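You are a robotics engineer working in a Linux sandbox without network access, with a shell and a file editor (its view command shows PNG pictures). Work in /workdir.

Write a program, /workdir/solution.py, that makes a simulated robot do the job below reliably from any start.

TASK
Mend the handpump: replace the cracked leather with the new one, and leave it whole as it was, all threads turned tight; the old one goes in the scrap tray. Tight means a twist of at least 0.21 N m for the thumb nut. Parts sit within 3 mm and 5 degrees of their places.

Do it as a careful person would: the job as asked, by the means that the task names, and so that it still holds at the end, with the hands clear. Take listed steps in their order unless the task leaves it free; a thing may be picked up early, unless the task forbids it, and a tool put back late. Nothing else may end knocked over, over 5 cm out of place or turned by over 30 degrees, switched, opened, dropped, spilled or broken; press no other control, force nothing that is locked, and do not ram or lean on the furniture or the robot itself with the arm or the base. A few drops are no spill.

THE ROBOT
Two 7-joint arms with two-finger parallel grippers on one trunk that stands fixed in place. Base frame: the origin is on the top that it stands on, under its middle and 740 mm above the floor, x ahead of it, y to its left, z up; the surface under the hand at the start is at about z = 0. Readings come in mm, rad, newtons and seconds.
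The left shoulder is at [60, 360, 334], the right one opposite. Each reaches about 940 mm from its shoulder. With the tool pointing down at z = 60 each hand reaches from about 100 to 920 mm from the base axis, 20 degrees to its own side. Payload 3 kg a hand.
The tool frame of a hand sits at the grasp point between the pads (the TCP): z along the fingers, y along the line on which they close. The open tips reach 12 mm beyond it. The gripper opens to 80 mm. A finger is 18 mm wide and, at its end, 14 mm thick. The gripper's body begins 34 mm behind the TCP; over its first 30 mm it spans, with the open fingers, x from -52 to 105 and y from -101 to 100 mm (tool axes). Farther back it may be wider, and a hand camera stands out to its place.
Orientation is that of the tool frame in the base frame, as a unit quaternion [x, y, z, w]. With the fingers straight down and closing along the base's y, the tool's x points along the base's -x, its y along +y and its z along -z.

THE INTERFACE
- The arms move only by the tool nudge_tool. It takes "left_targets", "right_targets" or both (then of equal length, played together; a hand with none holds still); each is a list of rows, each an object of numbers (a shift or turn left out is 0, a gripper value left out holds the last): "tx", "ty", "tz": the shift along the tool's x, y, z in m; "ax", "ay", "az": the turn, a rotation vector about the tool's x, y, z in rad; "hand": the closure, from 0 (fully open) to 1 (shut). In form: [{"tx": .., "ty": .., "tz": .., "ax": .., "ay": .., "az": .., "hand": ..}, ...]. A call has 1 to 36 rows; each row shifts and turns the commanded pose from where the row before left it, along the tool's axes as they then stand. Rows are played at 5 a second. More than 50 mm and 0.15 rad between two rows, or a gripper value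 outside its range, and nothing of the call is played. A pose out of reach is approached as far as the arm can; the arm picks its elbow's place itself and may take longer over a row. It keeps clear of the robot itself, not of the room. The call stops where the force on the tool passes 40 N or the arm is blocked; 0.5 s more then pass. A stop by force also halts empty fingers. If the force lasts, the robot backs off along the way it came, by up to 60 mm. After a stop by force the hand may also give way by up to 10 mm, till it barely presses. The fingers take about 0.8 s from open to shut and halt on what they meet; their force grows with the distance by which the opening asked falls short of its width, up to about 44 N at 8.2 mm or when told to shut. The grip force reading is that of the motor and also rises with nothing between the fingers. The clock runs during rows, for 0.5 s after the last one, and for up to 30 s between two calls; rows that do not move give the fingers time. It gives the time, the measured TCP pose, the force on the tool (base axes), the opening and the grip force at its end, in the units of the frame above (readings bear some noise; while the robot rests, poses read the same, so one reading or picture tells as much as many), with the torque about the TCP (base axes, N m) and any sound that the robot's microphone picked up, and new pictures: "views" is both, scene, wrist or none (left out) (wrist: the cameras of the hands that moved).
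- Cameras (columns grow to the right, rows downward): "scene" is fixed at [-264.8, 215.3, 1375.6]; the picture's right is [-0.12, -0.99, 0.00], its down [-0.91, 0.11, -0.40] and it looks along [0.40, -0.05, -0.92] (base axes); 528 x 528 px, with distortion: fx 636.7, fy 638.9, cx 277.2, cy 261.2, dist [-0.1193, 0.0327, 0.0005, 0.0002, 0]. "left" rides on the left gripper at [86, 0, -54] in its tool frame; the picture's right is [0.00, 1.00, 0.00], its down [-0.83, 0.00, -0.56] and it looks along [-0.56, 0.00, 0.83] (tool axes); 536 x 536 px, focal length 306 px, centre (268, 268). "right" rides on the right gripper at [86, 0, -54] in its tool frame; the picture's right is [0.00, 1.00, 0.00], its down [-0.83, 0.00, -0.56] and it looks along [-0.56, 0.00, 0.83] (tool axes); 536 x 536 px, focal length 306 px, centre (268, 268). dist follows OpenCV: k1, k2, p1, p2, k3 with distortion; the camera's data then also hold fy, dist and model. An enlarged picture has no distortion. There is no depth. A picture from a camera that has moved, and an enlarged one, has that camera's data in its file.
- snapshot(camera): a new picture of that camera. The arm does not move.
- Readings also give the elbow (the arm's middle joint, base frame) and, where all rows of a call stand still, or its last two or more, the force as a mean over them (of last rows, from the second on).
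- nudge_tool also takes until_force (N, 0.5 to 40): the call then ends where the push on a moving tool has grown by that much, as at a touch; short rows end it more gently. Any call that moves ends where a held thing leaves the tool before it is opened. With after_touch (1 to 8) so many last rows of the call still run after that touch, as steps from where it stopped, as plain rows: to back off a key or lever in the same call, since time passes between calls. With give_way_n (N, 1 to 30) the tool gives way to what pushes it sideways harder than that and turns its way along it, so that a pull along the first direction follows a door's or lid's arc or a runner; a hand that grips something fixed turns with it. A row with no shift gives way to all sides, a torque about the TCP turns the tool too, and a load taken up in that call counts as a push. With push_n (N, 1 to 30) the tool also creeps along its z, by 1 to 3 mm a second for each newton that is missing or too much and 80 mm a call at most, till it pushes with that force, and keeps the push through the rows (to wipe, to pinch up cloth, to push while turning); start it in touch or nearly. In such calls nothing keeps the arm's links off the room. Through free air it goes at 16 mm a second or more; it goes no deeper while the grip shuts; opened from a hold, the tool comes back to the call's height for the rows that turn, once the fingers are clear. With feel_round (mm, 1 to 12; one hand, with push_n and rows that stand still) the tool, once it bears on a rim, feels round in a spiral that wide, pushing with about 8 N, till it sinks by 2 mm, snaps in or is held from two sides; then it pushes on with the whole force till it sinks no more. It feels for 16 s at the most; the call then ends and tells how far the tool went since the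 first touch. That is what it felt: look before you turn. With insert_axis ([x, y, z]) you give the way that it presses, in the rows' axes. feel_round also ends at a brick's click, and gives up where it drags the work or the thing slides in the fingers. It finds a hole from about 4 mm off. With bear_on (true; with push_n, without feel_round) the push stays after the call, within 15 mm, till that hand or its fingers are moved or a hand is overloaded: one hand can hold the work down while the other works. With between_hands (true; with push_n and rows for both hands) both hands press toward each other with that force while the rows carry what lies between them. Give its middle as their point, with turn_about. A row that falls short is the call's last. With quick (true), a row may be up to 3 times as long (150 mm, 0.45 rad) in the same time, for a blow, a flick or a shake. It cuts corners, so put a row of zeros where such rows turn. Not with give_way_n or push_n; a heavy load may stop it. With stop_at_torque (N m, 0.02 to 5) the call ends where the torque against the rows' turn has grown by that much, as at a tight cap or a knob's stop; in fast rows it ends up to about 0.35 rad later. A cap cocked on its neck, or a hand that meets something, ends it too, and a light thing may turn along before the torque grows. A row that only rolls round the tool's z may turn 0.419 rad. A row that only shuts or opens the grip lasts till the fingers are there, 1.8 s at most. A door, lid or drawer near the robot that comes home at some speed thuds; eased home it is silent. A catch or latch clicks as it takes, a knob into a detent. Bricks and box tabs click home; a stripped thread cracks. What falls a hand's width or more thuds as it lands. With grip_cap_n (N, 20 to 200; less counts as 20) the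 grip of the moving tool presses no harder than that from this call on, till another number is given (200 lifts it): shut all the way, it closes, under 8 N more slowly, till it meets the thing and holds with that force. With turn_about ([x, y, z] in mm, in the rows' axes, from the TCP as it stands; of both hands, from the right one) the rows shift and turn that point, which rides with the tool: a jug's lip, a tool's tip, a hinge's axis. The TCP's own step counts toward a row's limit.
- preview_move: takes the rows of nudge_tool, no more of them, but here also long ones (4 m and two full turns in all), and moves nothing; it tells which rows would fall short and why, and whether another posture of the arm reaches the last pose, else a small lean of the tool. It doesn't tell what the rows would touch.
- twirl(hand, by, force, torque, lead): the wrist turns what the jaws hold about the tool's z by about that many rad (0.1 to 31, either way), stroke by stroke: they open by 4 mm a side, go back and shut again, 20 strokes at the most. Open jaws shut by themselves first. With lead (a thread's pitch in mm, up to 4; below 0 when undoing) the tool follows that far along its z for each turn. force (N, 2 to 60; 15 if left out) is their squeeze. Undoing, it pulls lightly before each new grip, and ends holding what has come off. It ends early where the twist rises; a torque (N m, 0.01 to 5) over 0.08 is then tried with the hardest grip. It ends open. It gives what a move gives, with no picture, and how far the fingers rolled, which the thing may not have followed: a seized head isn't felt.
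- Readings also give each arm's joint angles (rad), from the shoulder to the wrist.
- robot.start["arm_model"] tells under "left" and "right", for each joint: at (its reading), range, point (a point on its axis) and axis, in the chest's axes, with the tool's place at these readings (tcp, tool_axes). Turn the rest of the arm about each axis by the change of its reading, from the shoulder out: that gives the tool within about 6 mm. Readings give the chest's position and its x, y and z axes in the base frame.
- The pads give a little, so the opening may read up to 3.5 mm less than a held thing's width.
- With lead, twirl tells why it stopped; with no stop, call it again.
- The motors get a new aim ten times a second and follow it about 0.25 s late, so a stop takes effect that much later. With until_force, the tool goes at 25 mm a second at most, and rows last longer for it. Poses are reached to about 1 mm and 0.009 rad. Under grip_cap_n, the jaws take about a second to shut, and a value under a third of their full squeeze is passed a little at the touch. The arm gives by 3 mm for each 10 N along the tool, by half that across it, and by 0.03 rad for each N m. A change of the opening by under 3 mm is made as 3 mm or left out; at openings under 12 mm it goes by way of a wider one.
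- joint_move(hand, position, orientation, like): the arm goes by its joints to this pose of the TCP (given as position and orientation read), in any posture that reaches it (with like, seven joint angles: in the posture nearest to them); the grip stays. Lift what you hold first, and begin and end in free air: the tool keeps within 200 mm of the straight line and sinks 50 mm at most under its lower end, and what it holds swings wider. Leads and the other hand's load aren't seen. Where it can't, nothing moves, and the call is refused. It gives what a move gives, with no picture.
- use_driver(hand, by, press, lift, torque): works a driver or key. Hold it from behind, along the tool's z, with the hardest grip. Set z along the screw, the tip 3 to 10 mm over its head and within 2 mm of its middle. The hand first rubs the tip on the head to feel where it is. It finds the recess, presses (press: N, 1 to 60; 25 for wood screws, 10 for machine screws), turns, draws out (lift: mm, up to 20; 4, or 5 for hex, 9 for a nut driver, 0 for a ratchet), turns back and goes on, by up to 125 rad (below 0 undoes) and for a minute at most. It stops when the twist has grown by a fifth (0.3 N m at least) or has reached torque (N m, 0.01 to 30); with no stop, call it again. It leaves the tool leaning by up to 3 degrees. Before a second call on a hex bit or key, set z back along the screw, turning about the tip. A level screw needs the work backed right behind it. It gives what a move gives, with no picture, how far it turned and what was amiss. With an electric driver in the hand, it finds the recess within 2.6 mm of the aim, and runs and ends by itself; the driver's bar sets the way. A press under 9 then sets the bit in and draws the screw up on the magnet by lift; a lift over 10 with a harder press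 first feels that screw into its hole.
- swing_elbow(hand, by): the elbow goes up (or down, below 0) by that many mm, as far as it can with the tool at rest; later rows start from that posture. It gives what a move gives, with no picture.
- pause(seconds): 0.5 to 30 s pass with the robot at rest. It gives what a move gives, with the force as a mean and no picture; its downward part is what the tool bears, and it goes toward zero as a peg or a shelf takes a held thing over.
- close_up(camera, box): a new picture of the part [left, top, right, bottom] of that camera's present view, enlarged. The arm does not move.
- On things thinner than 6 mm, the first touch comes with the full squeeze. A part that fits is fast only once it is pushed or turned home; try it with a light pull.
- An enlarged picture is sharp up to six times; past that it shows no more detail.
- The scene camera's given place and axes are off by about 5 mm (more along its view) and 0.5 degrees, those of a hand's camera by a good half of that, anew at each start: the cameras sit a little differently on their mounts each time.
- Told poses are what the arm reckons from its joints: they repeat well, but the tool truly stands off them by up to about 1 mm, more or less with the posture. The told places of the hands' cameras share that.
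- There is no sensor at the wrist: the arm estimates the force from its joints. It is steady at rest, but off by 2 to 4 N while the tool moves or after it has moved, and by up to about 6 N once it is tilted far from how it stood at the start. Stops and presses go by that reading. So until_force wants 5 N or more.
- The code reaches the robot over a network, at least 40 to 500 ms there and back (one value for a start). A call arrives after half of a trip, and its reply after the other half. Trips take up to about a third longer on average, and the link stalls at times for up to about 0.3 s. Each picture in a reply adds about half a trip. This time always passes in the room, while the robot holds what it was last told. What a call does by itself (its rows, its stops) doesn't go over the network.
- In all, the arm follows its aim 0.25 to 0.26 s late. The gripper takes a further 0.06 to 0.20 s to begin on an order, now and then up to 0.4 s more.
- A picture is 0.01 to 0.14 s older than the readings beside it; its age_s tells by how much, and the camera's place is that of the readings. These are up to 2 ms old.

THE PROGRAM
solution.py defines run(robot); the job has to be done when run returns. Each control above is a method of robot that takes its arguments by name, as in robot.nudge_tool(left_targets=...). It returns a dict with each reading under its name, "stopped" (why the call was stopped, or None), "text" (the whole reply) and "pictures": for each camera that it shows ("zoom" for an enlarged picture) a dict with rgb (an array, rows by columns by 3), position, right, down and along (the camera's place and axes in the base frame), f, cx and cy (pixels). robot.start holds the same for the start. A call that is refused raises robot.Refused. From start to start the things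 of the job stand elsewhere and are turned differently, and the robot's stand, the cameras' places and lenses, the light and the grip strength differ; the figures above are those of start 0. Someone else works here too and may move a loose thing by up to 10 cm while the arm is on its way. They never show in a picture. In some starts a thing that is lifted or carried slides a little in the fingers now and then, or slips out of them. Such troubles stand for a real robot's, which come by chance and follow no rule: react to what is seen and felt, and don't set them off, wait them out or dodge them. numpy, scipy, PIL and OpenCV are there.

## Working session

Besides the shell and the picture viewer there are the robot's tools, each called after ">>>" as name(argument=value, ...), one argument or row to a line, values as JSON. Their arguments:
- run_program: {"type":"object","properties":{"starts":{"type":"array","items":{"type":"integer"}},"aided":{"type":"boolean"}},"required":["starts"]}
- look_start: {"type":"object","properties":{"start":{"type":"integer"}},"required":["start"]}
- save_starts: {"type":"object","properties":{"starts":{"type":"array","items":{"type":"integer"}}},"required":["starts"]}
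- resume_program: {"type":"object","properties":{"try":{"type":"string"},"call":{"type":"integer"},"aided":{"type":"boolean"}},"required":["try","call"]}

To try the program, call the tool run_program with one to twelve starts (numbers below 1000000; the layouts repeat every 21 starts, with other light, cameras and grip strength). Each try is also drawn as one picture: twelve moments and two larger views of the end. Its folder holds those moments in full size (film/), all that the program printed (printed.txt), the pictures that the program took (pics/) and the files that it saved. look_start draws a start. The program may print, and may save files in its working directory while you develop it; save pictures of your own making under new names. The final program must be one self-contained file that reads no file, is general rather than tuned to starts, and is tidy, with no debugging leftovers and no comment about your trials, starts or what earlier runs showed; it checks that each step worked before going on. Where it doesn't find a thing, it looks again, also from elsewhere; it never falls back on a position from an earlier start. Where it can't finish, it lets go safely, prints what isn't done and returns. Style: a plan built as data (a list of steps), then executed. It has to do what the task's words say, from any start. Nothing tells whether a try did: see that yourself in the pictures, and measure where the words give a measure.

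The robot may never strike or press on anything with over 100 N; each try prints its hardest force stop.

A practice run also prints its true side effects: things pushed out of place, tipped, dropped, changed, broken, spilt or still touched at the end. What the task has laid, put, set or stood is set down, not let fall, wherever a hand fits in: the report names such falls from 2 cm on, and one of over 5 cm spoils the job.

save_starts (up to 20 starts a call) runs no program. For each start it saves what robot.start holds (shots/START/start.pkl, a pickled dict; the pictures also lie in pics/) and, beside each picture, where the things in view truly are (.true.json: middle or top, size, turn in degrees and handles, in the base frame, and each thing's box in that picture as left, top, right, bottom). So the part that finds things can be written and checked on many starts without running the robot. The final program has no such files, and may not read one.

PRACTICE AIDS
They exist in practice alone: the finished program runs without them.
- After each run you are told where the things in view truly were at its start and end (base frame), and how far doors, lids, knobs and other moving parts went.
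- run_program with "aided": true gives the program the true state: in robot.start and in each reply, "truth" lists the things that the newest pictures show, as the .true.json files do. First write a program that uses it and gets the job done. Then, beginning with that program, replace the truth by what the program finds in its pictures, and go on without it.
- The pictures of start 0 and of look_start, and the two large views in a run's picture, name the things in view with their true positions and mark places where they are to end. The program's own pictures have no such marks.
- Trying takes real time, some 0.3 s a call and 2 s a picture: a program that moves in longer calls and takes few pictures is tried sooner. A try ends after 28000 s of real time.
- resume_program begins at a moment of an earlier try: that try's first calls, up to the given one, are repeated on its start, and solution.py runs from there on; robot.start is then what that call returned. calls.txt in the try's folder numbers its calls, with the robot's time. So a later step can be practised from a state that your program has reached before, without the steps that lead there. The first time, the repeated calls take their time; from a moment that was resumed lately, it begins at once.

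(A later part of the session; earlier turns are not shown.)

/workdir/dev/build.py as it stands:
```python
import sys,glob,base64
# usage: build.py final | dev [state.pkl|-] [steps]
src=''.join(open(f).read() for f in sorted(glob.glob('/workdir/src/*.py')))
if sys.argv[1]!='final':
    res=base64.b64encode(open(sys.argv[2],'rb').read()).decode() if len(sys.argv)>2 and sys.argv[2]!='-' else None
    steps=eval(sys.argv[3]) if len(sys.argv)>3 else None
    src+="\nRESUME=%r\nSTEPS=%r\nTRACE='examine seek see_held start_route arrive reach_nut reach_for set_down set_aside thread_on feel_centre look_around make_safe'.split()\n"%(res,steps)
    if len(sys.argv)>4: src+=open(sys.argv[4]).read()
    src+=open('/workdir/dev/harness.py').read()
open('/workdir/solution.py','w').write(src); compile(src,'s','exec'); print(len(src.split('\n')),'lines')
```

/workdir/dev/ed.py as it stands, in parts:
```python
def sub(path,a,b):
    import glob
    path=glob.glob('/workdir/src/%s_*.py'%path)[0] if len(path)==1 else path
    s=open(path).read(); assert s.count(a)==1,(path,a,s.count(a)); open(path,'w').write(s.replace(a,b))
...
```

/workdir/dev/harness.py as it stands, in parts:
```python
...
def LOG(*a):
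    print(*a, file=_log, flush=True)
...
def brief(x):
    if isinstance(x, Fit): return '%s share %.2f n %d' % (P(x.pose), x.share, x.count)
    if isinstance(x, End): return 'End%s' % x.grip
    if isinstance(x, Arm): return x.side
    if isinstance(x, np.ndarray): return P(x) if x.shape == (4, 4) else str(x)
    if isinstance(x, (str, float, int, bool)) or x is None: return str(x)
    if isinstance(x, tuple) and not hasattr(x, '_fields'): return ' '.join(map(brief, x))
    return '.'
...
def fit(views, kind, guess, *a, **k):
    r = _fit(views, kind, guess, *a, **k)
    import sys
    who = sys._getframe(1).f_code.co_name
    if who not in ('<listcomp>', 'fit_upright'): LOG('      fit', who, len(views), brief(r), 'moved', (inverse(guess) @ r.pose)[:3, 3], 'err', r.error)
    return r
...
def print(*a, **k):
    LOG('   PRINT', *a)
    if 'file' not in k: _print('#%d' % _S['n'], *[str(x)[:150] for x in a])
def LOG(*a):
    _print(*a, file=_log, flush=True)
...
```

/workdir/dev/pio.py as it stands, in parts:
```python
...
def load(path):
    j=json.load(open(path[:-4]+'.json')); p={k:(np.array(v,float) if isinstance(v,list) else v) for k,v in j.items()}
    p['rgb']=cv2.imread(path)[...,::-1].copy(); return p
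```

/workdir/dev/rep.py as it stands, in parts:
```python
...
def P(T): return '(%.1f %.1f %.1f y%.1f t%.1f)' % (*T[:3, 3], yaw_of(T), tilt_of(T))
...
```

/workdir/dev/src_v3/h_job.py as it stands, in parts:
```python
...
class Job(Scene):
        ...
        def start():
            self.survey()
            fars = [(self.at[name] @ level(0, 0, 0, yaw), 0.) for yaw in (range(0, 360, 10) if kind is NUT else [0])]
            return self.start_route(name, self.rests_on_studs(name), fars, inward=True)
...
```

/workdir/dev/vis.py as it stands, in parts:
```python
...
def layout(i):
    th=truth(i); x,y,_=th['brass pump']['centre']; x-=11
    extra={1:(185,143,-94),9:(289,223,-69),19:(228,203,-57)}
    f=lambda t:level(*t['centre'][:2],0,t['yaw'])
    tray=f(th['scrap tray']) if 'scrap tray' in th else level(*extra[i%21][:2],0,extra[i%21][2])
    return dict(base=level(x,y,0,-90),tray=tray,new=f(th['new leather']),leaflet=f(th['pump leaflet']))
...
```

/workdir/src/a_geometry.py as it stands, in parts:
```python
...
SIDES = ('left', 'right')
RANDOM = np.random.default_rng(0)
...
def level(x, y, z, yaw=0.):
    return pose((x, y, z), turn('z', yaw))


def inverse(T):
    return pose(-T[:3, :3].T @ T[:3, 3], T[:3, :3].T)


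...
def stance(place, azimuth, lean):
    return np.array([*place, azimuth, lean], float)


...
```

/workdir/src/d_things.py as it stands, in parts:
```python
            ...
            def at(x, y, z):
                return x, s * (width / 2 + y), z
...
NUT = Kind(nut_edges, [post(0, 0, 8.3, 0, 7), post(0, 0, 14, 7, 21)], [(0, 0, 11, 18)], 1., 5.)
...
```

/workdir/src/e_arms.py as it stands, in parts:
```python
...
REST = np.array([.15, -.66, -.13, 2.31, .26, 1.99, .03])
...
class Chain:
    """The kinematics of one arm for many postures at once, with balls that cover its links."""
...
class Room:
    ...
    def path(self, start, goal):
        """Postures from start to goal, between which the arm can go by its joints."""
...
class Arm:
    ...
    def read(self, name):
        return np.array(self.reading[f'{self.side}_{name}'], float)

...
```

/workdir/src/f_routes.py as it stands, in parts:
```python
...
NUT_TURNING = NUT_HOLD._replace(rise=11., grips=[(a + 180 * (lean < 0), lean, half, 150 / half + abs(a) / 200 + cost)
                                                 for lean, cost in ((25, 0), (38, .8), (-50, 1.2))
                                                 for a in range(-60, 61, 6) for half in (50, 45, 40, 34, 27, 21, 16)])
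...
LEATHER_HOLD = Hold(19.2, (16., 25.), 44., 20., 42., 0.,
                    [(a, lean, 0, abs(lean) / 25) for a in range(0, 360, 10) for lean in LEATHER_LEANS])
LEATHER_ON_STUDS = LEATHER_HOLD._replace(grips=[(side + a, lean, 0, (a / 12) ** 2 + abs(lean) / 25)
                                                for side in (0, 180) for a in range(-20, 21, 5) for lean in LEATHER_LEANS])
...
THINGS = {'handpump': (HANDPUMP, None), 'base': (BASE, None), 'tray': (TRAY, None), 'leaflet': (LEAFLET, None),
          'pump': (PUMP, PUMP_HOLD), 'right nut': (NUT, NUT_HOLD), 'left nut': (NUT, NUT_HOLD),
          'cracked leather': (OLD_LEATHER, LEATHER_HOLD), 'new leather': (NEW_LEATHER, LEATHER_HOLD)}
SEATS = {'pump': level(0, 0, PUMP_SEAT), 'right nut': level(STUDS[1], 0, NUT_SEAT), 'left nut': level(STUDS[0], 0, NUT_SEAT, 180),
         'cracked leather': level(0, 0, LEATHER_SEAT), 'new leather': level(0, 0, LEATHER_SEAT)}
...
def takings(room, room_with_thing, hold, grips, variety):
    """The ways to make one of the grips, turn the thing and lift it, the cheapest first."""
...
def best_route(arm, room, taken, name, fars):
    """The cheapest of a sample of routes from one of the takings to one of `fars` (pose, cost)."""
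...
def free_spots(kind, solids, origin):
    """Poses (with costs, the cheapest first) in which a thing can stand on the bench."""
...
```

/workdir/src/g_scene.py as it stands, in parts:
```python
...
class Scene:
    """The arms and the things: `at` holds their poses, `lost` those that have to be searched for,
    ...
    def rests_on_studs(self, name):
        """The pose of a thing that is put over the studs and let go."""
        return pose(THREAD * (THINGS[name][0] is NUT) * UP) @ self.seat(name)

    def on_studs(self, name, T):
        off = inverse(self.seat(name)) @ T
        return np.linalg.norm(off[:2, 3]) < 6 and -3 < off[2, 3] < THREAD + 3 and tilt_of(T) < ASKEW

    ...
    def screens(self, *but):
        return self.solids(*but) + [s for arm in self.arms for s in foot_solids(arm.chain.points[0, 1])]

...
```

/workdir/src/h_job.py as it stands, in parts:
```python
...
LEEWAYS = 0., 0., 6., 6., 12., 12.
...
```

```bash
cd /workdir && cat src/h_*.py
```

```text
# ----------------------------------------------------------------------------------------- the job

PITCH, TURNS = 1.25, 6.
TIGHT, WANTED_TWIST = .21, .33
TIPPING = 75.
ATTEMPTS = 7
LEEWAYS = 0., 0., 6., 6., 12., 12.


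class Job(Scene):
    """The handling.  `busy` names the arm and the thing that it is at, `ends` the ends of its route,
    and `held` the lifted thing's pose in the tool's frame."""

    def __init__(self, robot):
        super().__init__(robot)
        self.busy = self.ends = self.held = None
        self.turns, self.twists, self.loose = {}, {}, set()
        self.trued, self.variety = False, 0.

    # Picking up, carrying and setting down

    def takings(self, arm, name, hold, T, leeway):
        kind = THINGS[name][0]
        room = self.room(arm, hold.opening, name, (), leeway)
        with_thing = self.room(arm, hold.opening, name, placed(T, kind.solids), leeway)
        return room, takings(room, with_thing, hold, grips_on(kind, hold, T), self.variety)

    def arrive(self, arm, name, first, last, way):
        """Go to the first posture of a way, if there is a path back from its last; stay if the way is then in reach."""
        opening = THINGS[name][1].opening
        try:
            arm.go([opening])
            self.room(arm, opening, name).path(last, REST)
            self.travel(arm, first)
            arm.stance = stance_of(arm.aim, way[0][3])
            _, gap = self.room(arm, opening, name, (), max(LEEWAYS)).follow(arm.joints[None], np.array([way]))
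            if gap[0] > 0 and arm.reaches(way[1:]):
                return True
        except Trouble as why:
            print(why)
        self.rest()
        return False

    def start_route(self, name, near, fars, inward=False):
        """Bring an arm to the gate of a route from `near` to one of `fars`, or back; returns the arm or None."""
        hold = THINGS[name][1]
        if hold is LEATHER_HOLD and self.on_studs(name, near):
            hold = LEATHER_ON_STUDS
        for leeway in LEEWAYS:
            routes = [best_route(arm, *self.takings(arm, name, hold, near, leeway), name, fars) for arm in self.arms]
            for _, arm, *ends in sorted(filter(None, routes), key=lambda route: route.cost):
                self.ends = source, goal = ends[::-1] if inward else ends
                way = [source.gate, backed(source.grip, GATE - 15), source.grip, source.lifted, source.over,
                       goal.over, goal.grip, backed(goal.grip, GATE), goal.gate]
                if self.arrive(arm, name, source.posture, goal.posture, way):
                    return arm
        return None

    def reach_for(self, arm, name, T, planned):
        """From the gate, bring the open jaws round a thing; returns its pose in the tool's frame."""
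        kind, hold = THINGS[name]
        found = self.examine([arm], name, T)
        if found.share < FOUND:
            self.lost.add(name)
            raise Trouble(f'the {name} is not where it was')
        self.note_pose(name, found.pose)
        if apart(found.pose, T)[1] > 20:
            raise Trouble(f'the {name} lies otherwise than it seemed')
        aimed = found.pose
        if self.seated(name) and (kind is not NUT or name in self.felt):
            aimed = T @ level(0, -.7 * (kind is PUMP), 0)
        grip = stance_for(aimed, inverse(tool_pose(planned)) @ T, planned[3])
        self.busy = arm, name
        arm.go([backed(grip, GATE - 15)], grip_cap_n=hold.force)
        if arm.feel(grip, 12., step=5.) or np.linalg.norm(arm.pose[:3, 3] - grip[:3]) > 2.5:
            raise Trouble(f'the fingers met something on the way to the {name}')
        return inverse(arm.pose) @ aimed

    def check_grip(self, arm, name):
        low, high = THINGS[name][1].widths
        if not low < arm.width < high:
            self.lost.add(name)
            raise Trouble(f'the jaws do not hold the {name}')

    def pick_up(self, arm, name, source):
        held = self.reach_for(arm, name, source.pose, source.grip)
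        arm.go([0., 0.])
        self.check_grip(arm, name)
        self.held, gripping = held, arm.stance
        if arm.feel(raised(gripping, min(THINGS[name][1].rise, 27)), 22. if name == 'pump' else 16., step=3.):
            arm.lower(gripping, 0.)
            self.held = None
            self.loose.discard(name)
            raise Trouble(f'the {name} does not come free')
        arm.go([source.lifted], step=10.)

    def deliver(self, arm, name, source, goal):
        """From anywhere on a route, carry the held thing to its goal and put it down."""
        way = [source.lifted, source.over, goal.over, goal.lifted]
        passed = [(leg, s) for leg in (1, 2, 3) for s in between(way[leg - 1], way[leg], 5., 2.)]
        leg, s = min(passed, key=lambda item: sum(apart(tool_pose(item[1]), arm.aim)))
        arm.stance = stance_of(arm.aim, s[3])
        arm.go(way[leg:], step=18., swing=6.)
        self.look_at_held(arm, name)
        (self.thread_on if self.on_studs(name, goal.pose) else self.set_down)(arm, name, goal)

    def look_at_held(self, arm, name):
        self.check_grip(arm, name)
        view = (THINGS[name][0] is NUT and arm.look(arm.pose[:3, 3], 42)) or arm.look()
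        self.held = self.see_held(arm, name, self.held, view)
        return view

    def set_down(self, arm, name, goal):
        target = stance_for(goal.pose, self.held, goal.grip[3])
        arm.go([raised(target, 33)], step=10.)
        if arm.lower(target, 8.) > 14:
            arm.go([goal.lifted], step=10.)
            raise Trouble(f'the {name} did not come to rest')
        self.check_grip(arm, name)
        self.laid(name, pose((arm.pose @ self.held - goal.pose)[:3, 3] * [1, 1, 0]) @ goal.pose)

    def thread_on(self, arm, name, goal):
        """Lower the held thing over the studs; where it meets them, look again and try a little to one side."""
        clear = STUD_TOP - SEATS[name][2, 3]
        rests = THREAD * (THINGS[name][0] is NUT)
        base = self.at['base']

        def over_seat(height, aside=(0, 0)):
            return stance_for(base @ level(*aside, height) @ SEATS[name], self.held, goal.grip[3])
        for aside in ((0, 0), (0, 0), (1.2, 0), (-1.2, 0), (0, 1.2), (0, -1.2), (2.4, 0), (-2.4, 0)):
            arm.go([over_seat(clear + 6)], step=8.)
            view = self.look_at_held(arm, name)
            if not rests:
                base = self.see_base(arm, name, self.held, view)
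            arm.go([over_seat(clear + 5, aside)] * 2, step=5.)
            height = rests + arm.lower(over_seat(rests, aside))
            if height < rests + 4:
                self.check_grip(arm, name)
                return self.laid(name, self.rests_on_studs(name))
            arm.go([raised(arm.stance, clear + 6 - height)], step=4.)
        arm.go([goal.lifted], step=10.)
        raise Trouble(f'the {name} does not go over the studs')

    def laid(self, name, T):
        self.at[name], self.held = T, None
        self.dropped.discard(name)
        if tilt_of(T) > ASKEW:
            self.lost.add(name)
            self.dropped.add(name)

    def let_go(self):
        (arm, name), self.busy, self.held = self.busy, None, None
        hold = THINGS[name][1]
        opening = max(hold.opening, min(arm.width, hold.widths[1]) + 8)
        arm.go([opening, opening])
        arm.move([backed(arm.stance, GATE), gate_of(arm.stance, hold)], step=15.)

    def carry(self, arm, name):
        if not arm:
            raise Trouble(f'neither arm has a way to carry the {name}')
        self.pick_up(arm, name, self.ends[0])
        self.deliver(arm, name, *self.ends)
        self.let_go()

    def make_safe(self):
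        """After a trouble: put down what is lifted, note what has fallen, and draw the hand back."""
        if not self.busy:
            return
        arm, name = self.busy
        for way in (-1, 1):
            try:
                if self.held is not None and name not in self.lost and arm.width > 4:
                    self.deliver(arm, name, *self.ends[::way])
            except Trouble as why:
                print(why)
        if self.held is not None:
            if arm.width > 4:
                arm.move([raised(arm.stance, -arm.stance[2])], step=4., until_force=10.)
                arm.forget_aim()
            self.at[name] = level(*arm.pose[:2, 3], 0, yaw_of(arm.pose @ self.held))
            self.lost.add(name)
            self.dropped.add(name)
        self.let_go()

    # The nuts

    def reach_nut(self, name):
        """Bring a hand round a nut on its stud: the arm, its stance over the seat, and half its stroke."""
        for leeway in LEEWAYS:
            options = [(taking, arm) for arm in self.arms for taking in self.takings(arm, name, NUT_TURNING, self.seat(name), leeway)[1][:1]]
            for (_, (_, s, half, _), posture, _), arm in sorted(options, key=lambda option: option[0].cost):
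                way = [gate_of(s, NUT_TURNING), s] + [raised(swung(s, k * half), h) for k, h in ((-1, 0), (1, 0), (1, 11), (-1, 11))]
                if self.arrive(arm, name, posture, posture, way):
                    self.reach_for(arm, name, self.at[name], raised(s, self.at[name][2, 3] - NUT_SEAT))
                    return arm, self.feel_centre(arm, name, half), half
        raise Trouble(f'neither arm has a way to turn the {name}')

    def feel_centre(self, arm, name, half):
        """Grip a nut on its stud from two sides; each grip draws the hand to the nut's middle."""
        s, lines = arm.stance, []
        for angle in (half, -half):
            arm.go([NUT_HOLD.opening, swung(s, angle), swung(s, angle), 0., 0.])
            self.check_grip(arm, name)
            lines.append([*arm.pose[:2, 1], arm.pose[:2, 1] @ arm.pose[:2, 3]])
        lines = np.array(lines)
        s = np.r_[np.linalg.solve(lines[:, :2], lines[:, 2]), NUT_SEAT + NUT_HOLD.height, s[3:]]
        self.note_stud(name, s)
        return s

    def on_thread(self, name, s, angle, press=0.):
        """The stance at an angle from s, at the height to which the nut has been turned."""
        return raised(swung(s, angle), np.clip(PITCH * self.turns[name], 0, THREAD) - press)

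    def comes_up(self, arm, way):
        """Follow a way that ends gripping a nut, and pull lightly; tells whether the nut came along."""
        pulled = raised(way[-1], 3.)
        arm.go([*way, pulled, pulled, pulled], swing=8.5)
        return arm.pose[2, 3] > way[-1][2] + 1.6

    def undo(self, name):
        """Turn a nut till it is off its thread, and leave it on the stud."""
        arm, s, half = self.reach_nut(name)
        self.turns.setdefault(name, 0.)
        way = [self.on_thread(name, s, -half)]
        while self.turns[name] < 2 * TURNS:
            self.turns[name] += half / 180
            end = self.on_thread(name, s, half)
            free = self.comes_up(arm, way + [0., end])
            self.check_grip(arm, name)
            self.at[name] = pose((end[2] - s[2]) * UP) @ self.seat(name)
            if free:
                self.turns[name], self.at[name] = TURNS, self.rests_on_studs(name)
                self.loose.add(name)
                arm.go([end, NUT_HOLD.opening, self.on_thread(name, s, 0.)])
                return self.let_go()
            way = [end, NUT_HOLD.opening] + [self.on_thread(name, s, -half)] * 2
        raise Trouble(f'the {name} does not come off')

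    def stroke_torques(self, arm, name, s, half):
        """Make a tightening stroke in short turns, and read the torque after each."""
        for angle in np.linspace(half, -half, 7)[1:]:
            arm.go([self.on_thread(name, s, angle, .4)] * 3)
            yield arm.read('wrist_torque')[2]

    def tighten(self, name):
        """Start a nut's thread, run it down, and turn it till the twist has twice been seen to be enough."""
        if not self.seated(name):
            return self.put_on(name)
        arm, s, half = self.reach_nut(name)

        def regrip(*more):
            arm.go([NUT_HOLD.opening] + [self.on_thread(name, s, half)] * 2 + list(more), swing=8.5)
            self.turns[name] -= half / 180
            self.check_grip(arm, name)
        for _ in range(int(270 / half)):
            regrip(0., self.on_thread(name, s, half, 1.5), self.on_thread(name, s, -half, 1.8))
            end = self.on_thread(name, s, -half)
            loose = self.comes_up(arm, [end])
            arm.go([end])
            if not loose:
                break
            self.turns[name] = TURNS
        else:
            raise Trouble(f'the thread of the {name} does not catch')
        while self.turns[name] > 1:
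            regrip(0., self.on_thread(name, s, -half, .7))
        self.at[name] = self.seat(name)
        arm.go([NUT_HOLD.opening] + [self.on_thread(name, s, half)] * 2, swing=8.5)
        idle, twists = list(self.stroke_torques(arm, name, s, half)), [0., 0.]
        while self.turns[name] > -3 and twists[-2] < WANTED_TWIST:
            regrip(0.)
            for torque, tare in zip(self.stroke_torques(arm, name, s, half), idle):
                twists = sorted(twists + [torque - tare])
                if twists[-2] >= WANTED_TWIST:
                    break
        arm.go([NUT_HOLD.opening, s])
        self.twists[name], self.turns[name] = twists[-2], 0.
        self.let_go()

    # The steps

    def find_things(self, *names):
        for arm in self.arms:
            arm.calibrate()
        if 'base' not in self.at:
            self.survey(['handpump'])
            found = self.at.pop('handpump')
            self.at['base'] = best(self.examine(self.arms, 'handpump', found @ level(0, 0, 0, yaw)) for yaw in (0, 180)).pose
            for name in ('pump', 'cracked leather', 'right nut', 'left nut'):
                self.at[name] = self.seat(name)
        self.survey(names)

    def true_cameras(self):
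        """Set both cameras by the base, whose place is known by touch."""
        for arm in self.arms:
            found = self.examine([arm], 'base', self.at['base'], 2.)
            if found.share > FOUND:
                arm.true_camera(apply(found.pose, 22 * UP), apply(self.at['base'], 22 * UP))
        self.trued = True

    def lay_aside(self, name, near=None):
        """Lay a thing on a free spot of the bench.  A nut that lies on its side or head is tipped back by stages."""
        kind, T = THINGS[name][0], self.at[name]
        if kind is NUT and self.seated(name) and name not in self.loose:
            return self.undo(name)
        fars = free_spots(kind, self.screens(name), T if near is None else near)
        if kind is NUT and tilt_of(T) > ASKEW:
            fars = [(spot @ lying(max(tilt_of(T) - change, 0.)), cost + more)
                    for spot, cost in fars for change, more in ((TIPPING, 0.), (0., 6.))]
        self.carry(self.start_route(name, T, fars), name)

    def scrap(self, name):
        fars = [(self.at['tray'] @ level(0, 0, TRAY_FLOOR, yaw), 0.) for yaw in (0, 180)]
        self.put(name, self.start_route(name, self.at[name], fars))

    def put_on(self, name):
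        T = self.at[name]
        fars = [(T @ level(0, 0, 0, yaw), 0.) for yaw in (range(0, 360, 10) if THINGS[name][0] is NUT else [0])]
        self.put(name, tilt_of(T) < ASKEW and self.start_route(name, self.rests_on_studs(name), fars, inward=True))

    def put(self, name, arm):
        """Carry a thing to its place; if no arm can do that from where it lies, lay it in the open first."""
        if arm:
            self.carry(arm, name)
        else:
            self.lay_aside(name, None if tilt_of(self.at[name]) > ASKEW else self.at['base'] @ level(0, 160, 0))

    # The checks

    def are_found(self, *names):
        return all(name in self.at and name not in self.lost for name in names)

    def are_trued(self):
        return self.trued

    def is_undone(self, name):
        return name in self.loose

    def is_aside(self, name):
        return self.at[name][2, 3] < 2 and tilt_of(self.at[name]) < ASKEW

    def is_in_tray(self, name):
        x, y, z = (inverse(self.at['tray']) @ self.at[name])[:3, 3]
        return name not in self.dropped and abs(x) < 30 and abs(y) < 30 and z < 10

    def is_seated(self, name):
        return self.seated(name) and (THINGS[name][0] is NUT or apart(self.at[name], self.seat(name))[1] < 90)

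    def is_tight(self, name):
        return self.twists.get(name, 0.) > TIGHT and self.seated(name)

    def perform(self, step):
        """Do a step, look at the outcome, and go on till its check holds."""
        for attempt in range(ATTEMPTS + 1):
            self.variety = min(1.5 * max(attempt - 1, 0), 4.)
            try:
                self.make_safe()
                if attempt or not self.at:
                    self.survey([name for name in self.at if name != 'base' and (name in step.things or not self.seated(name))])
                if step.check(self, *step.things):
                    return True
                if attempt < ATTEMPTS:
                    step.action(self, *step.things)
            except Trouble as why:
                print(f'{step.title}: {why}')
        return False


Step = namedtuple('Step', 'title action check things')
PLAN = [
    Step('find the things', Job.find_things, Job.are_found, ['tray', 'new leather', 'leaflet']),
    Step('undo the right nut', Job.undo, Job.is_undone, ['right nut']),
    Step('true the cameras', Job.true_cameras, Job.are_trued, []),
    Step('lay the right nut aside', Job.lay_aside, Job.is_aside, ['right nut']),
    Step('undo the left nut', Job.undo, Job.is_undone, ['left nut']),
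    Step('lay the left nut aside', Job.lay_aside, Job.is_aside, ['left nut']),
    Step('lift off the pump', Job.lay_aside, Job.is_aside, ['pump']),
    Step('put the cracked leather in the scrap tray', Job.scrap, Job.is_in_tray, ['cracked leather']),
    Step('lay the new leather on the base', Job.put_on, Job.is_seated, ['new leather']),
    Step('put the pump back', Job.put_on, Job.is_seated, ['pump']),
    Step('put the left nut on', Job.put_on, Job.is_seated, ['left nut']),
    Step('turn the left nut tight', Job.tighten, Job.is_tight, ['left nut']),
    Step('put the right nut on', Job.put_on, Job.is_seated, ['right nut']),
    Step('turn the right nut tight', Job.tighten, Job.is_tight, ['right nut']),
    Step('see that the cracked leather is still in the tray', Job.scrap, Job.is_in_tray, ['cracked leather']),
]


def run(robot):
    job = Job(robot)
    for number, step in enumerate(PLAN):
        if not job.perform(step):
            print('Not done:', '; '.join(later.title for later in PLAN[number:]))
            return
    print('Done. Twist in N m:', ', '.join(f'{name} {twist:.2f}' for name, twist in job.twists.items()))
```

```bash
cd /workdir && cat dev/t5.py dev/rep.py dev/vis.py dev/lg.sh dev/f.sh dev/ed.py; ls runs runs/023* | head -60
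```

```text
exec(open('/workdir/dev/rep.py').read())
class FakeArm:
    def __init__(s,st,side): s.side=side; s.chain=Chain(st,side); s.joints=REST.copy(); s.width=80.
def fake(i):
    st=pickle.load(open(f'shots/{i}/start.pkl','rb')); Ly=layout(i); B=Ly['base']
    j=Scene.__new__(Job); j.arms=[FakeArm(st,s) for s in SIDES]; j.random=np.random.default_rng(SEED); j.lost=set(); j.variety=0.; j.turns={}
    j.at={'base':B,'tray':Ly['tray'],'leaflet':Ly['leaflet'],'new leather':Ly['new']}
    for n in ('pump','cracked leather','right nut','left nut'): j.at[n]=B@SEATS[n]
    return j
import os; SEED=int(os.environ.get('SEED',0))
def plan(j,name,near,fars):
    kind,hold=THINGS[name]; out=[]; ns=[]
    for lw in LEEWAYS:
      for arm in j.arms:
        r0,tk=j.takings(arm,name,hold,near,lw); r=best_route(arm,r0,tk,name,near,fars); ns.append(len(tk))
        if r: out.append((r,j.room(arm,hold.opening),ns))
      if out: break
    return min(out,key=lambda r:r[0].cost) if out else (None,None,ns)
def pathlen(room,q):
    try: return len(room.path(REST,q))
    except Trouble: return 'NOPATH'
if __name__=='__main__':
  for i in map(int,sys.argv[1:]):
    j=fake(i); at=j.at; B=at['base']
    print('---',i,B[:2,3],at['new leather'][:2,3])
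    for name in ('right nut','left nut'):
        o=[]
        for arm in j.arms:
            r1=j.room(arm,40.); tk=takings(j.room(arm,40.,name),r1,NUT_TURNING,at[name],0)
            o.append('%s n%d'%(arm.side[0],len(tk))+(' c%.1f %s p%s'%(tk[0][0],tk[0][1][:3],pathlen(r1,tk[0][2])) if tk else ''))
        print('turn',name[0],' | '.join(o))
    for name,back in (('right nut',0),('left nut',0),('pump',0),('cracked leather',0),('new leather',1),('pump',1),('left nut',1),('right nut',1)):
        t=time.time(); kind=THINGS[name][0]; near=pose(UP*THREAD*(kind is NUT))@B@SEATS[name]
        if back: fars=[(at[name]@level(0,0,0,y),0) for y in (range(0,360,10) if kind is NUT else [0])]
        elif name=='cracked leather': fars=[(at['tray']@level(0,0,4,y),0) for y in (0,180)]
        else: fars=free_spots(kind,j.screens(),near)
        r,room,n=plan(j,name,near,fars)
        if r is None and back:
            r,room,n=plan(j,name,at[name],free_spots(kind,j.screens(),B@level(0,160,0)))
            print('  relay',n,r and (r.arm.side,r.cost,r.near.grip[3:],P(r.far.pose)))
            if r:
                at[name]=r.far.pose; r,room,n=plan(j,name,near,[(at[name],0)])
        if r is None: print(name,back,'NO ROUTE',n); continue
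        t1=time.time(); p=pathlen(room,r.near.posture),pathlen(room,r.far.posture)
        print('%-7s'%name[:7],back,r.arm.side[0],'c%.1f'%r.cost,n,r.near.grip[3:].round(),'far',r.far.grip[[0,1,3]].round(),'path',*p,'t %.0f %.0f'%(t1-t,time.time()-t1))
        at[name]=near if back else r.far.pose
exec(open('/workdir/dev/vis.py').read())
for f in sorted(glob.glob('/workdir/src/[e-z]_*.py')): exec(compile(open(f).read(),f,'exec'))
def looks(run): return {d['n']:d for d in pickle.load(open(f'{run}/looks.pkl','rb'))}
def rview(run,n):
    L=looks(run); d=L[n]; p=load(sorted(glob.glob(f'{run}/pics/*.png'))[list(L).index(n)-len(L)]); v=View(p,d['pose']@d['mount'] if 'mount' in d else d['pose']@MOUNT,placed(d['pose'],hand_solids(d['width']))); v.rgb=p['rgb']; v.d=d; return v
def P(T): return '(%.1f %.1f %.1f y%.1f t%.1f)' % (*T[:3, 3], yaw_of(T), tilt_of(T))
def others(at,*but): return MAST+[s for n,T in at.items() if n not in but for s in placed(T,THINGS[n][0].solids)]
def groups(v,parts,T,others,win=.6):
    "mean outward miss (mm) per edge group; parts: name -> f(eye) rows"
    out={}
    for k,f in parts.items():
        pr=Probe(v,Kind(f),T,others)
        if not len(pr.rows): continue
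        m,_,w=nearest_edges(pr,T,win); ok=w>0
        out[k]=(m/pr.pixels)[ok],len(m)
    return out
def showgroups(gs):
    for k in sorted({k for g in gs for k in g}):
        m=np.concatenate([g[k][0] for g in gs if k in g]); n=sum(g[k][1] for g in gs if k in g)
        if len(m): print('  %-14s found %3d/%3d median %.2f iqr %.2f'%(k,len(m),n,np.median(m),np.subtract(*np.percentile(m,[75,25]))))
        else: print('  %-14s none of %d'%(k,n))
def truepose(d,name):
    t=[t for t in d['truth'] or [] if t['name']==name and 'centre' in t]
    if not t: return None
    t=t[0]; off={'brass pump':(0,11,82)}.get(name,(0,0,11))
    return level(*t['centre'],t['yaw'])@level(*(-np.array(off,float)))
import sys,pickle,glob,time; sys.path.insert(0,'/workdir/dev')
for f in sorted(glob.glob('/workdir/src/[a-d]_*.py')): exec(compile(open(f).read(),f,'exec'))
from pio import load
from ortho import truth
np.set_printoptions(precision=2,suppress=True,linewidth=200)
def layout(i):
    th=truth(i); x,y,_=th['brass pump']['centre']; x-=11
    extra={1:(185,143,-94),9:(289,223,-69),19:(228,203,-57)}
    f=lambda t:level(*t['centre'][:2],0,t['yaw'])
    tray=f(th['scrap tray']) if 'scrap tray' in th else level(*extra[i%21][:2],0,extra[i%21][2])
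    return dict(base=level(x,y,0,-90),tray=tray,new=f(th['new leather']),leaflet=f(th['pump leaflet']))
def mount(i,side):
    s=pickle.load(open(f'/workdir/shots/{i}/start.pkl','rb'))
    T=pose(s[side+'_position'],Rotation.from_quat(s[side+'_orientation']).as_matrix()); v=View(s['pictures'][side])
    f=fit([v],Kind(finger_edges(80)),T,[9,9,9,0,0,0],[3,3,3,.3,.3,.3])
    return inverse(f.pose@inverse(T)@v.camera)@v.camera@np.eye(4) if 0 else inverse(v.camera)@T@inverse(f.pose)@v.camera, inverse(v.camera)@T
def view(path,mt,w=80):
    p=load(path); v0=View(p); v=View(p,mt[0],placed(v0.camera@mt[1],hand_solids(w))); v.rgb=p['rgb']; return v
def draw(v,items,K=1.5):
    im=cv2.resize(v.rgb[...,::-1].copy(),None,fx=K,fy=K,interpolation=cv2.INTER_CUBIC)
    for kind,T,others in items:
        pr=Probe(v,kind,T,others)
        if not len(pr.rows): continue
        m,_,w=nearest_edges(pr,T,.4)
        for uv,ww in zip(v.project(apply(T,pr.rows[:,:3])),w): cv2.circle(im,tuple(int(a*16) for a in uv*K-.5),20,(0,255,0) if ww>0 else (255,0,255),-1,cv2.LINE_AA,4)
    return im
def sheet(ims,cols,path='/workdir/dev/v.jpg'):
    ims=ims+[0*ims[0]]*(-len(ims)%cols)
    cv2.imwrite(path,np.vstack([np.hstack(ims[i:i+cols]) for i in range(0,len(ims),cols)]))
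def diff(A,B,period=360):
    return np.r_[(A[:3,3]-B[:3,3]),(yaw_of(A)-yaw_of(B)+period/2)%period-period/2]
def nearest_edges(pr,T,win): return pr.misses(T,win)
Fit.count=property(lambda f:f.found)
#!/bin/bash
# lg.sh run from to [width]
awk -v a=$2 -v b=$3 '/^#[0-9]+ /{n=substr($1,2)+0} n>=a && n<=b' /workdir/runs/$1/log.txt | sed -e 's/  */ /g' -e 's/\[ /[/g' -e 's/ \]/]/g' | cut -c1-${4:-190}
#!/bin/bash
/workdir/dev/lg.sh $1 $2 $3 ${4:-165} | grep -v -E 'fit_level|joint [lr]|> arrive|previ|make_safe|PRINT|(snaps|close) [lr] tNone $' | sed -e 's/ tNone//' -e 's/ t[0-9.]* r/ r/' -e 's/\[[0-9.]*s\]$//' -e "s/\['stop.*/STOP/"
def sub(path,a,b):
    import glob
    path=glob.glob('/workdir/src/%s_*.py'%path)[0] if len(path)==1 else path
    s=open(path).read(); assert s.count(a)==1,(path,a,s.count(a)); open(path,'w').write(s.replace(a,b))
def cut(path,a,b,new):
    "replace from the start of a up to the start of b"
    import glob
    path=glob.glob('/workdir/src/%s_*.py'%path)[0] if len(path)==1 else path
    s=open(path).read(); assert s.count(a)==1,(path,a,s.count(a)); i=s.index(a); k=s.index(b,i+1) if b else len(s); open(path,'w').write(s[:i]+new+s[k:])
runs:
003_start14
003_start16
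004_start14
005_start0
006_start0
007_start0
008_start1
008_start13
008_start15
008_start16
008_start17
008_start18
008_start19
008_start2
008_start3
008_start5
008_start6
008_start9
009_start4
010_start0
010_start1
010_start4
011_start0
011_start1
011_start4
011_start9
012_start0
013_start1
014_start0
014_start1
014_start2
014_start3
014_start4
014_start9
015_start9
016_start1
017_start1
018_start1
019_start1
020_start9
021_start4
022_start4
023_start0
023_start1
023_start13
023_start15
023_start16
023_start17
023_start18
023_start19
023_start2
023_start5
023_start6
023_start9
024_start0
024_start2
024_start4
024_start9
```

```bash
cd /workdir && cat dev/t23.py dev/t26.py dev/t27.py; ls shots/0; python3 -c "
import json;print(json.dumps(json.load(open('shots/0/pics/000_left.true.json')))[:1500])"
```

```text
exec(open('/workdir/dev/rep.py').read())
def squashed(kind,d,k,b=1.):
    M=np.eye(3)*b+(k-b)*np.outer(d,d); Mi=np.linalg.inv(M); c=np.array([0,0,11.])
    def e(eye):
        r=kind.edges(Mi@(eye-c)+c).copy(); r[:,:3]=(r[:,:3]-c)@M+c; r[:,9]=ANY; return r
    return Kind(e,[s._replace(swell=-2.) for s in kind.solids])
import os
for run in sorted(glob.glob('runs/023_start*')):
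  L=looks(run); last=None;cnt=0
  for n,d in L.items():
   for name in ('new leather','cracked leather'):
    T=truepose(d,name)
    if T is None or d['width']>25 or np.linalg.norm(d['pose'][:3,3]-T[:3,3])>35: continue
    key=(name,round(d['width']*3),round(stance_of(d['pose'])[3]/10))
    if key==last: continue
    last=key
    v=rview(run,n); dd=T[:3,:3].T@d['pose'][:3,1]; res=[]
    for k in np.arange(.84,1.011,.015):
        for b in (1.,1.025,1.05):
            f=fit([v],squashed(NEW_LEATHER,dd,k,b),T,(0,0,0,0,0,0),(1,1,1,2,2,1)); f=fit([v],squashed(NEW_LEATHER,dd,k,b),f.pose,(0,0,0,0,0,0),(1,1,1,2,2,1))
            pr=Probe(v,squashed(NEW_LEATHER,dd,k,b),f.pose,[]); m,_,w=nearest_edges(pr,f.pose,.3)
            res.append((np.sum((w>0)*np.exp(-(m/1.2)**2))/len(m),k,b,f))
    s,k,b,f=max(res,key=lambda r:r[0]); D=inverse(T)@f.pose
    print(run[-7:],n,name[:3],'w%.1f k%.3f b%.3f w/k %.1f s%.2f share %.2f n %d'%(d['width'],k,b,d['width']/k,s,f.share,f.count),D[:3,3],'along %.2f'%abs(dd[0]))
# level fits at the gate / zoom views: new capture, perturbed guesses
exec(open('/workdir/dev/rep.py').read())
import re
rng=np.random.default_rng(1); stats={}
for run in sorted(glob.glob('runs/023_start*'))[::2]:
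    L=looks(run); lines=open(run+'/log.txt').read().split('\n'); n=0; nv=0
    for l in lines:
        m=re.match(r'#(\d+) (\w+)',l)
        if m: n=int(m[1]); nv=nv+1 if m[2]=='close' else 0
        m=re.match(r'\s+> examine \. ([a-z ]+) \(.*-> \((.*) y(.*) t.*share (.*) n (\d+)',l)
        if m and nv==1 and float(m[4])>.6 and n in L:
            name=m[1]; T=level(*map(float,m[2].split()),float(m[3])); v=rview(run,n); kind=THINGS[name][0]
            for it in range(3):
                sp=np.array([6,6,0,0,0,5.*(kind is not NUT)]); G=nudged(T,rng.uniform(-.9*sp,.9*sp)[None])[0]; t0=time.time()
                f=fit([v],kind,G,sp,(5,5,.01,.01,.01,4 if kind is not NUT else .01),others(v.d['at'],name))
                d=apart(f.pose,T); stats.setdefault(name[-7:],[]).append((d[0]<1 and d[1]<1,time.time()-t0,f.share-float(m[4])))
                if d[0]>1 or d[1]>1: print(run[-7:],n,name,'%.1f %.1f'%d,'%.2f'%f.share,m[4])
for k,s in stats.items(): print(k,len(s),np.mean(s,0))
exec(open('/workdir/dev/rep.py').read())
import re
rng=np.random.default_rng(1)
def flange_edges(eye):
    return np.concatenate([silhouette(hull([(62, 0, 15.5), (0, 0, 30), (-62, 0, 15.5), (0, 0, 30)], 3.5), 0, 5, eye, BRASS), *[hole(x, 5., 5, ANY) for x in STUDS]])
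def cap_edges(eye): return np.r_[flange_edges(eye),silhouette(circle(0, 0, 25.7, 20), 101, 115.5, eye, BRASS)]
def lev_edges(eye): return np.r_[cap_edges(eye),flanks((0, 0, 143.7), (0, 48, 148.5), 3.8, eye, ANY)]
KS={'fl':Kind(flange_edges,PUMP.solids),'cap':Kind(cap_edges,PUMP.solids),'lev':Kind(lev_edges,PUMP.solids)}
for run in sorted(glob.glob('runs/023_start*')):
  L=looks(run); cnt=0
  for n,d in L.items():
    T=truepose(d,'brass pump')
    if T is None or not 48<d['width']<55 or np.linalg.norm(d['pose'][:3,3]-apply(T,109*UP))>25: continue
    cnt+=1
    if cnt>4 and cnt%5: continue
    v=rview(run,n); s=stance_of(d['pose']); tl=[t['tilt'] for t in d['truth'] if t['name']=='brass pump'][0]
    pivot=level(0,0,109,s[3]-yaw_of(T)); out=''
    for k,K in KS.items():
        R=[]
        for it in range(4):
            G=nudged(T@pivot,rng.normal(0,1,(1,6))*[.5,.3,1,.5,1,1])[0]
            f=fit([v],about(K,pivot),G,(2,1,2,3,4,3),(1.5,.7,1.5,1.5,3,2),others(d['at'],'pump')); F=f.pose@inverse(pivot)
            R.append([*(F[:3,3]-T[:3,3]),wrap(yaw_of(F)-yaw_of(T)),tilt_of(F),f.share,f.found])
        R=np.array(R); out+=' | %s %s sd%.1f/%.1f'%(k,' '.join('%4.1f'%x for x in R.mean(0)[:5])+' %.2f %d'%tuple(R.mean(0)[5:]),R.std(0)[:2].max(),R.std(0)[3])
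    print(run[-2:],n,'az%4d l%3d t%d'%(wrap(s[3]-yaw_of(T)),s[4],tl),out)
pics
start.pkl
{"time_s": 0.0, "things": [{"name": "new leather", "centre": [138.0, -95.0, 11.0], "size": [155.0, 60.0, 22.0], "yaw": 149.0, "tilt": 0, "foot_top_z": [0.0, 22.0]}, {"name": "brass pump", "centre": [197.0, 80.0, 156.0], "size": [155.0, 180.0, 164.0], "yaw": -90.0, "tilt": 0, "foot_top_z": [74.0, 238.0]}, {"name": "thumb nut", "centre": [186.0, 142.0, 89.0], "size": [28.0, 27.0, 21.0], "yaw": -90.0, "tilt": 0, "foot_top_z": [79.0, 100.0]}, {"name": "thumb nut", "centre": [186.0, 18.0, 89.0], "size": [28.0, 27.0, 21.0], "yaw": -90.0, "tilt": 0, "foot_top_z": [79.0, 100.0]}, {"name": "cracked leather", "centre": [186.0, 80.0, 81.0], "size": [155.0, 60.0, 22.0], "yaw": -90.0, "tilt": 0, "foot_top_z": [70.0, 92.0]}, {"name": "scrap", "top": [272.0, 355.0, 4.0], "size": [194.0, 104.0], "yaw": -116.0}, {"name": "pump leaflet", "centre": [488.0, -112.0, 133.0], "size": [420.0, 193.0, 265.0], "yaw": -85.0, "tilt": 0, "foot_top_z": [0.0, 265.0], "box": [0, 130, 64, 252]}, {"name": "scrap tray", "centre": [272.0, 355.0, 16.0], "size": [200.0, 110.0, 32.0], "yaw": -116.0, "tilt": 0, "foot_top_z": [0.0, 32.0], "box": [74, 0, 267, 122]}]}
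```

```bash
cd /workdir && python3 - <<'E'
exec(open('dev/ed.py').read())
H='/workdir/dev/harness.py'
sub(H,"return '%s share %.2f n %d' % (P(x.pose), x.share, x.count)","return '%s share %.2f n %d' % (P(x.pose), x.share, x.found)")
sub(H,"""    if who not in ('<listcomp>', 'fit_upright'): LOG('      fit', who, len(views), brief(r), 'moved', (inverse(guess) @ r.pose)[:3, 3], 'err', r.error)""",
"""    if who in ('see_held', 'see_base', 'calibrate'): LOG('      fit', who, len(views), brief(r), 'moved', (inverse(guess) @ r.pose)[:3, 3])""")
sub('/workdir/dev/build.py',"TRACE='examine seek see_held start_route arrive reach_nut reach_for set_down set_aside thread_on feel_centre look_around make_safe'","TRACE='examine seek see_held start_route arrive reach_nut reach_for set_down thread_on feel_centre look_around still_there deliver'")
E
cat > dev/t5.py <<'E'
exec(open('/workdir/dev/rep.py').read())
import os; SEED=int(os.environ.get('SEED',0)); RANDOM=np.random.default_rng(SEED)
class FakeArm:
    def __init__(s,st,side): s.side=side; s.chain=Chain(st,side); s.joints=REST.copy(); s.width=80.
def fake(i):
    st=pickle.load(open(f'shots/{i}/start.pkl','rb')); Ly=layout(i); B=Ly['base']
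    j=Scene.__new__(Job); j.arms=[FakeArm(st,s) for s in SIDES]; j.lost=set(); j.dropped=set(); j.felt={}; j.variety=0.; j.turns={}
    j.at={'base':B,'tray':Ly['tray'],'leaflet':Ly['leaflet'],'new leather':Ly['new']}
    for n in ('pump','cracked leather','right nut','left nut'): j.at[n]=B@SEATS[n]
    return j
def plan(j,name,near,fars):
    hold=THINGS[name][1]; out=[]; ns=[]
    if hold is LEATHER_HOLD and j.on_studs(name,near): hold=LEATHER_ON_STUDS
    for lw in LEEWAYS:
      for arm in j.arms:
        r0,tk=j.takings(arm,name,hold,near,lw); r=best_route(arm,r0,tk,name,fars); ns.append(len(tk))
        if r: out.append((r,j.room(arm,hold.opening,name),ns))
      if out: break
    return min(out,key=lambda r:r[0].cost) if out else (None,None,ns)
def pathlen(room,q):
    try: return len(room.path(REST,q))
    except Trouble: return 'NOPATH'
if __name__=='__main__':
  for i in map(int,sys.argv[1:]):
    j=fake(i); at=j.at; B=at['base']
    print('---',i,B[:2,3],at['new leather'][:2,3])
    for name in ('right nut','left nut'):
        o=[]
        for arm in j.arms:
            r1,tk=j.takings(arm,name,NUT_TURNING,at[name],0)
            o.append('%s n%d'%(arm.side[0],len(tk))+(' c%.1f %s h%d p%s'%(tk[0].cost,tk[0].grip.stance[3:],tk[0].grip.half,pathlen(j.room(arm,40.),tk[0].first)) if tk else ''))
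        print('turn',name[0],' | '.join(o))
    for name,back in (('right nut',0),('left nut',0),('pump',0),('cracked leather',0),('new leather',1),('pump',1),('left nut',1),('right nut',1)):
        t=time.time(); kind=THINGS[name][0]; near=j.rests_on_studs(name)
        if back: fars=[(at[name]@level(0,0,0,y),0) for y in (range(0,360,10) if kind is NUT else [0])]
        elif name=='cracked leather': fars=[(at['tray']@level(0,0,4,y),0) for y in (0,180)]
        else: fars=free_spots(kind,j.screens(name),near)
        r,room,n=plan(j,name,near,fars)
        if r is None and back:
            r,room,n=plan(j,name,at[name],free_spots(kind,j.screens(name),B@level(0,160,0)))
            print('  relay',n,r and (r.arm.side,round(r.cost,1),r.near.grip[3:],P(r.far.pose)))
            if r:
                at[name]=r.far.pose; r,room,n=plan(j,name,near,[(at[name],0)])
        if r is None: print(name,back,'NO ROUTE',n); continue
        t1=time.time(); p=pathlen(j.room(r.arm,THINGS[name][1].opening),r.far.posture if back else r.near.posture),pathlen(room,r.near.posture if back else r.far.posture)
        print('%-7s'%name[:7],back,r.arm.side[0],'c%.1f'%r.cost,n,r.near.grip[3:].round(),'far',r.far.grip[[0,1,3]].round(),'path',*p,'t %.0f %.0f'%(t1-t,time.time()-t1),flush=True)
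        at[name]=near if back else r.far.pose
E
export OMP_NUM_THREADS=1; (python3 dev/t5.py 0 1 2 3 4 5 6 7 8 9 10 > dev/t5a.txt 2>&1 &) ; timeout 560 python3 dev/t5.py 11 12 13 14 15 16 17 18 19 20 > dev/t5b.txt 2>&1; head -24 dev/t5a.txt; grep -c . dev/t5?.txt
```

```text
--- 0 [186.  80.] [138. -95.]
turn r l n435 c4.3 [-78.  25.] h40 p4 | r n107 c6.0 [-54.  38.] h34 p4
turn l l n0 | r n159 c5.5 [66. 25.] h34 p4
right n 0 l c1.8 [390, 197] [-90.  25.] far [270. -90. -90.] path 3 4 t 4 1
left nu 0 r c2.1 [56, 250] [430.  25.] far [330. 150. 430.] path 3 NOPATH t 3 17
pump    0 l c3.7 [88, 9] [ 90. -55.] far [ 270. -300.  240.] path 3 3 t 3 0
cracked 0 r c1.8 [165, 386] [-90.   0.] far [ 272.  355. -116.] path 3 5 t 9 1
new lea 1 l c3.3 [158, 398] [ 90. -12.] far [138. -95. -31.] path 3 3 t 6 0
pump    1 r c1.8 [99, 13] [ 90. -55.] far [ 270. -300.  240.] path 3 4 t 4 1
left nu 1 r c1.4 [54, 257] [90. 25.] far [330. 150.  90.] path NOPATH 4 t 3 16
right n 1 l c1.1 [415, 209] [-90.  25.] far [270. -90. -90.] path 3 3 t 5 0
--- 1 [186. -70.] [ 120. -231.]
turn r l n148 c5.1 [-66.  25.] h34 p5 | r n0
turn l l n87 c5.6 [60. 25.] h34 p3 | r n439 c4.3 [72. 25.] h45 p4
right n 0 l c2.0 [273, 69] [-90.  25.] far [ 300. -240.  -90.] path 4 4 t 3 9
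left nu 0 r c1.9 [247, 401] [90. 25.] far [330.  90.  90.] path 5 4 t 4 1
pump    0 r c2.8 [13, 93] [-90. -55.] far [ 300. -420. -120.] path 4 3 t 2 0
cracked 0 r c2.2 [405, 180] [-90. -12.] far [185. 143. -94.] path 3 4 t 5 0
new lea 1 l c6.5 [409, 140, 403, 163, 411, 173, 413, 153, 420, 171] [-70.  22.] far [ 120. -231.   14.] path 3 3 t 54 0
pump    1 r c1.1 [11, 103] [-90. -55.] far [ 300. -420. -120.] path 3 3 t 5 0
left nu 1 r c1.1 [236, 418] [90. 25.] far [330.  90.  90.] path 5 4 t 5 1
right n 1 l c1.2 [296, 57] [-90.  25.] far [ 300. -240.  -90.] path 4 4 t 3 9
--- 2 [186. -20.] [ 111. -181.]
turn r l n266 c4.3 [-78.  25.] h40 p5 | r n0
dev/t5a.txt:65
dev/t5b.txt:66
```

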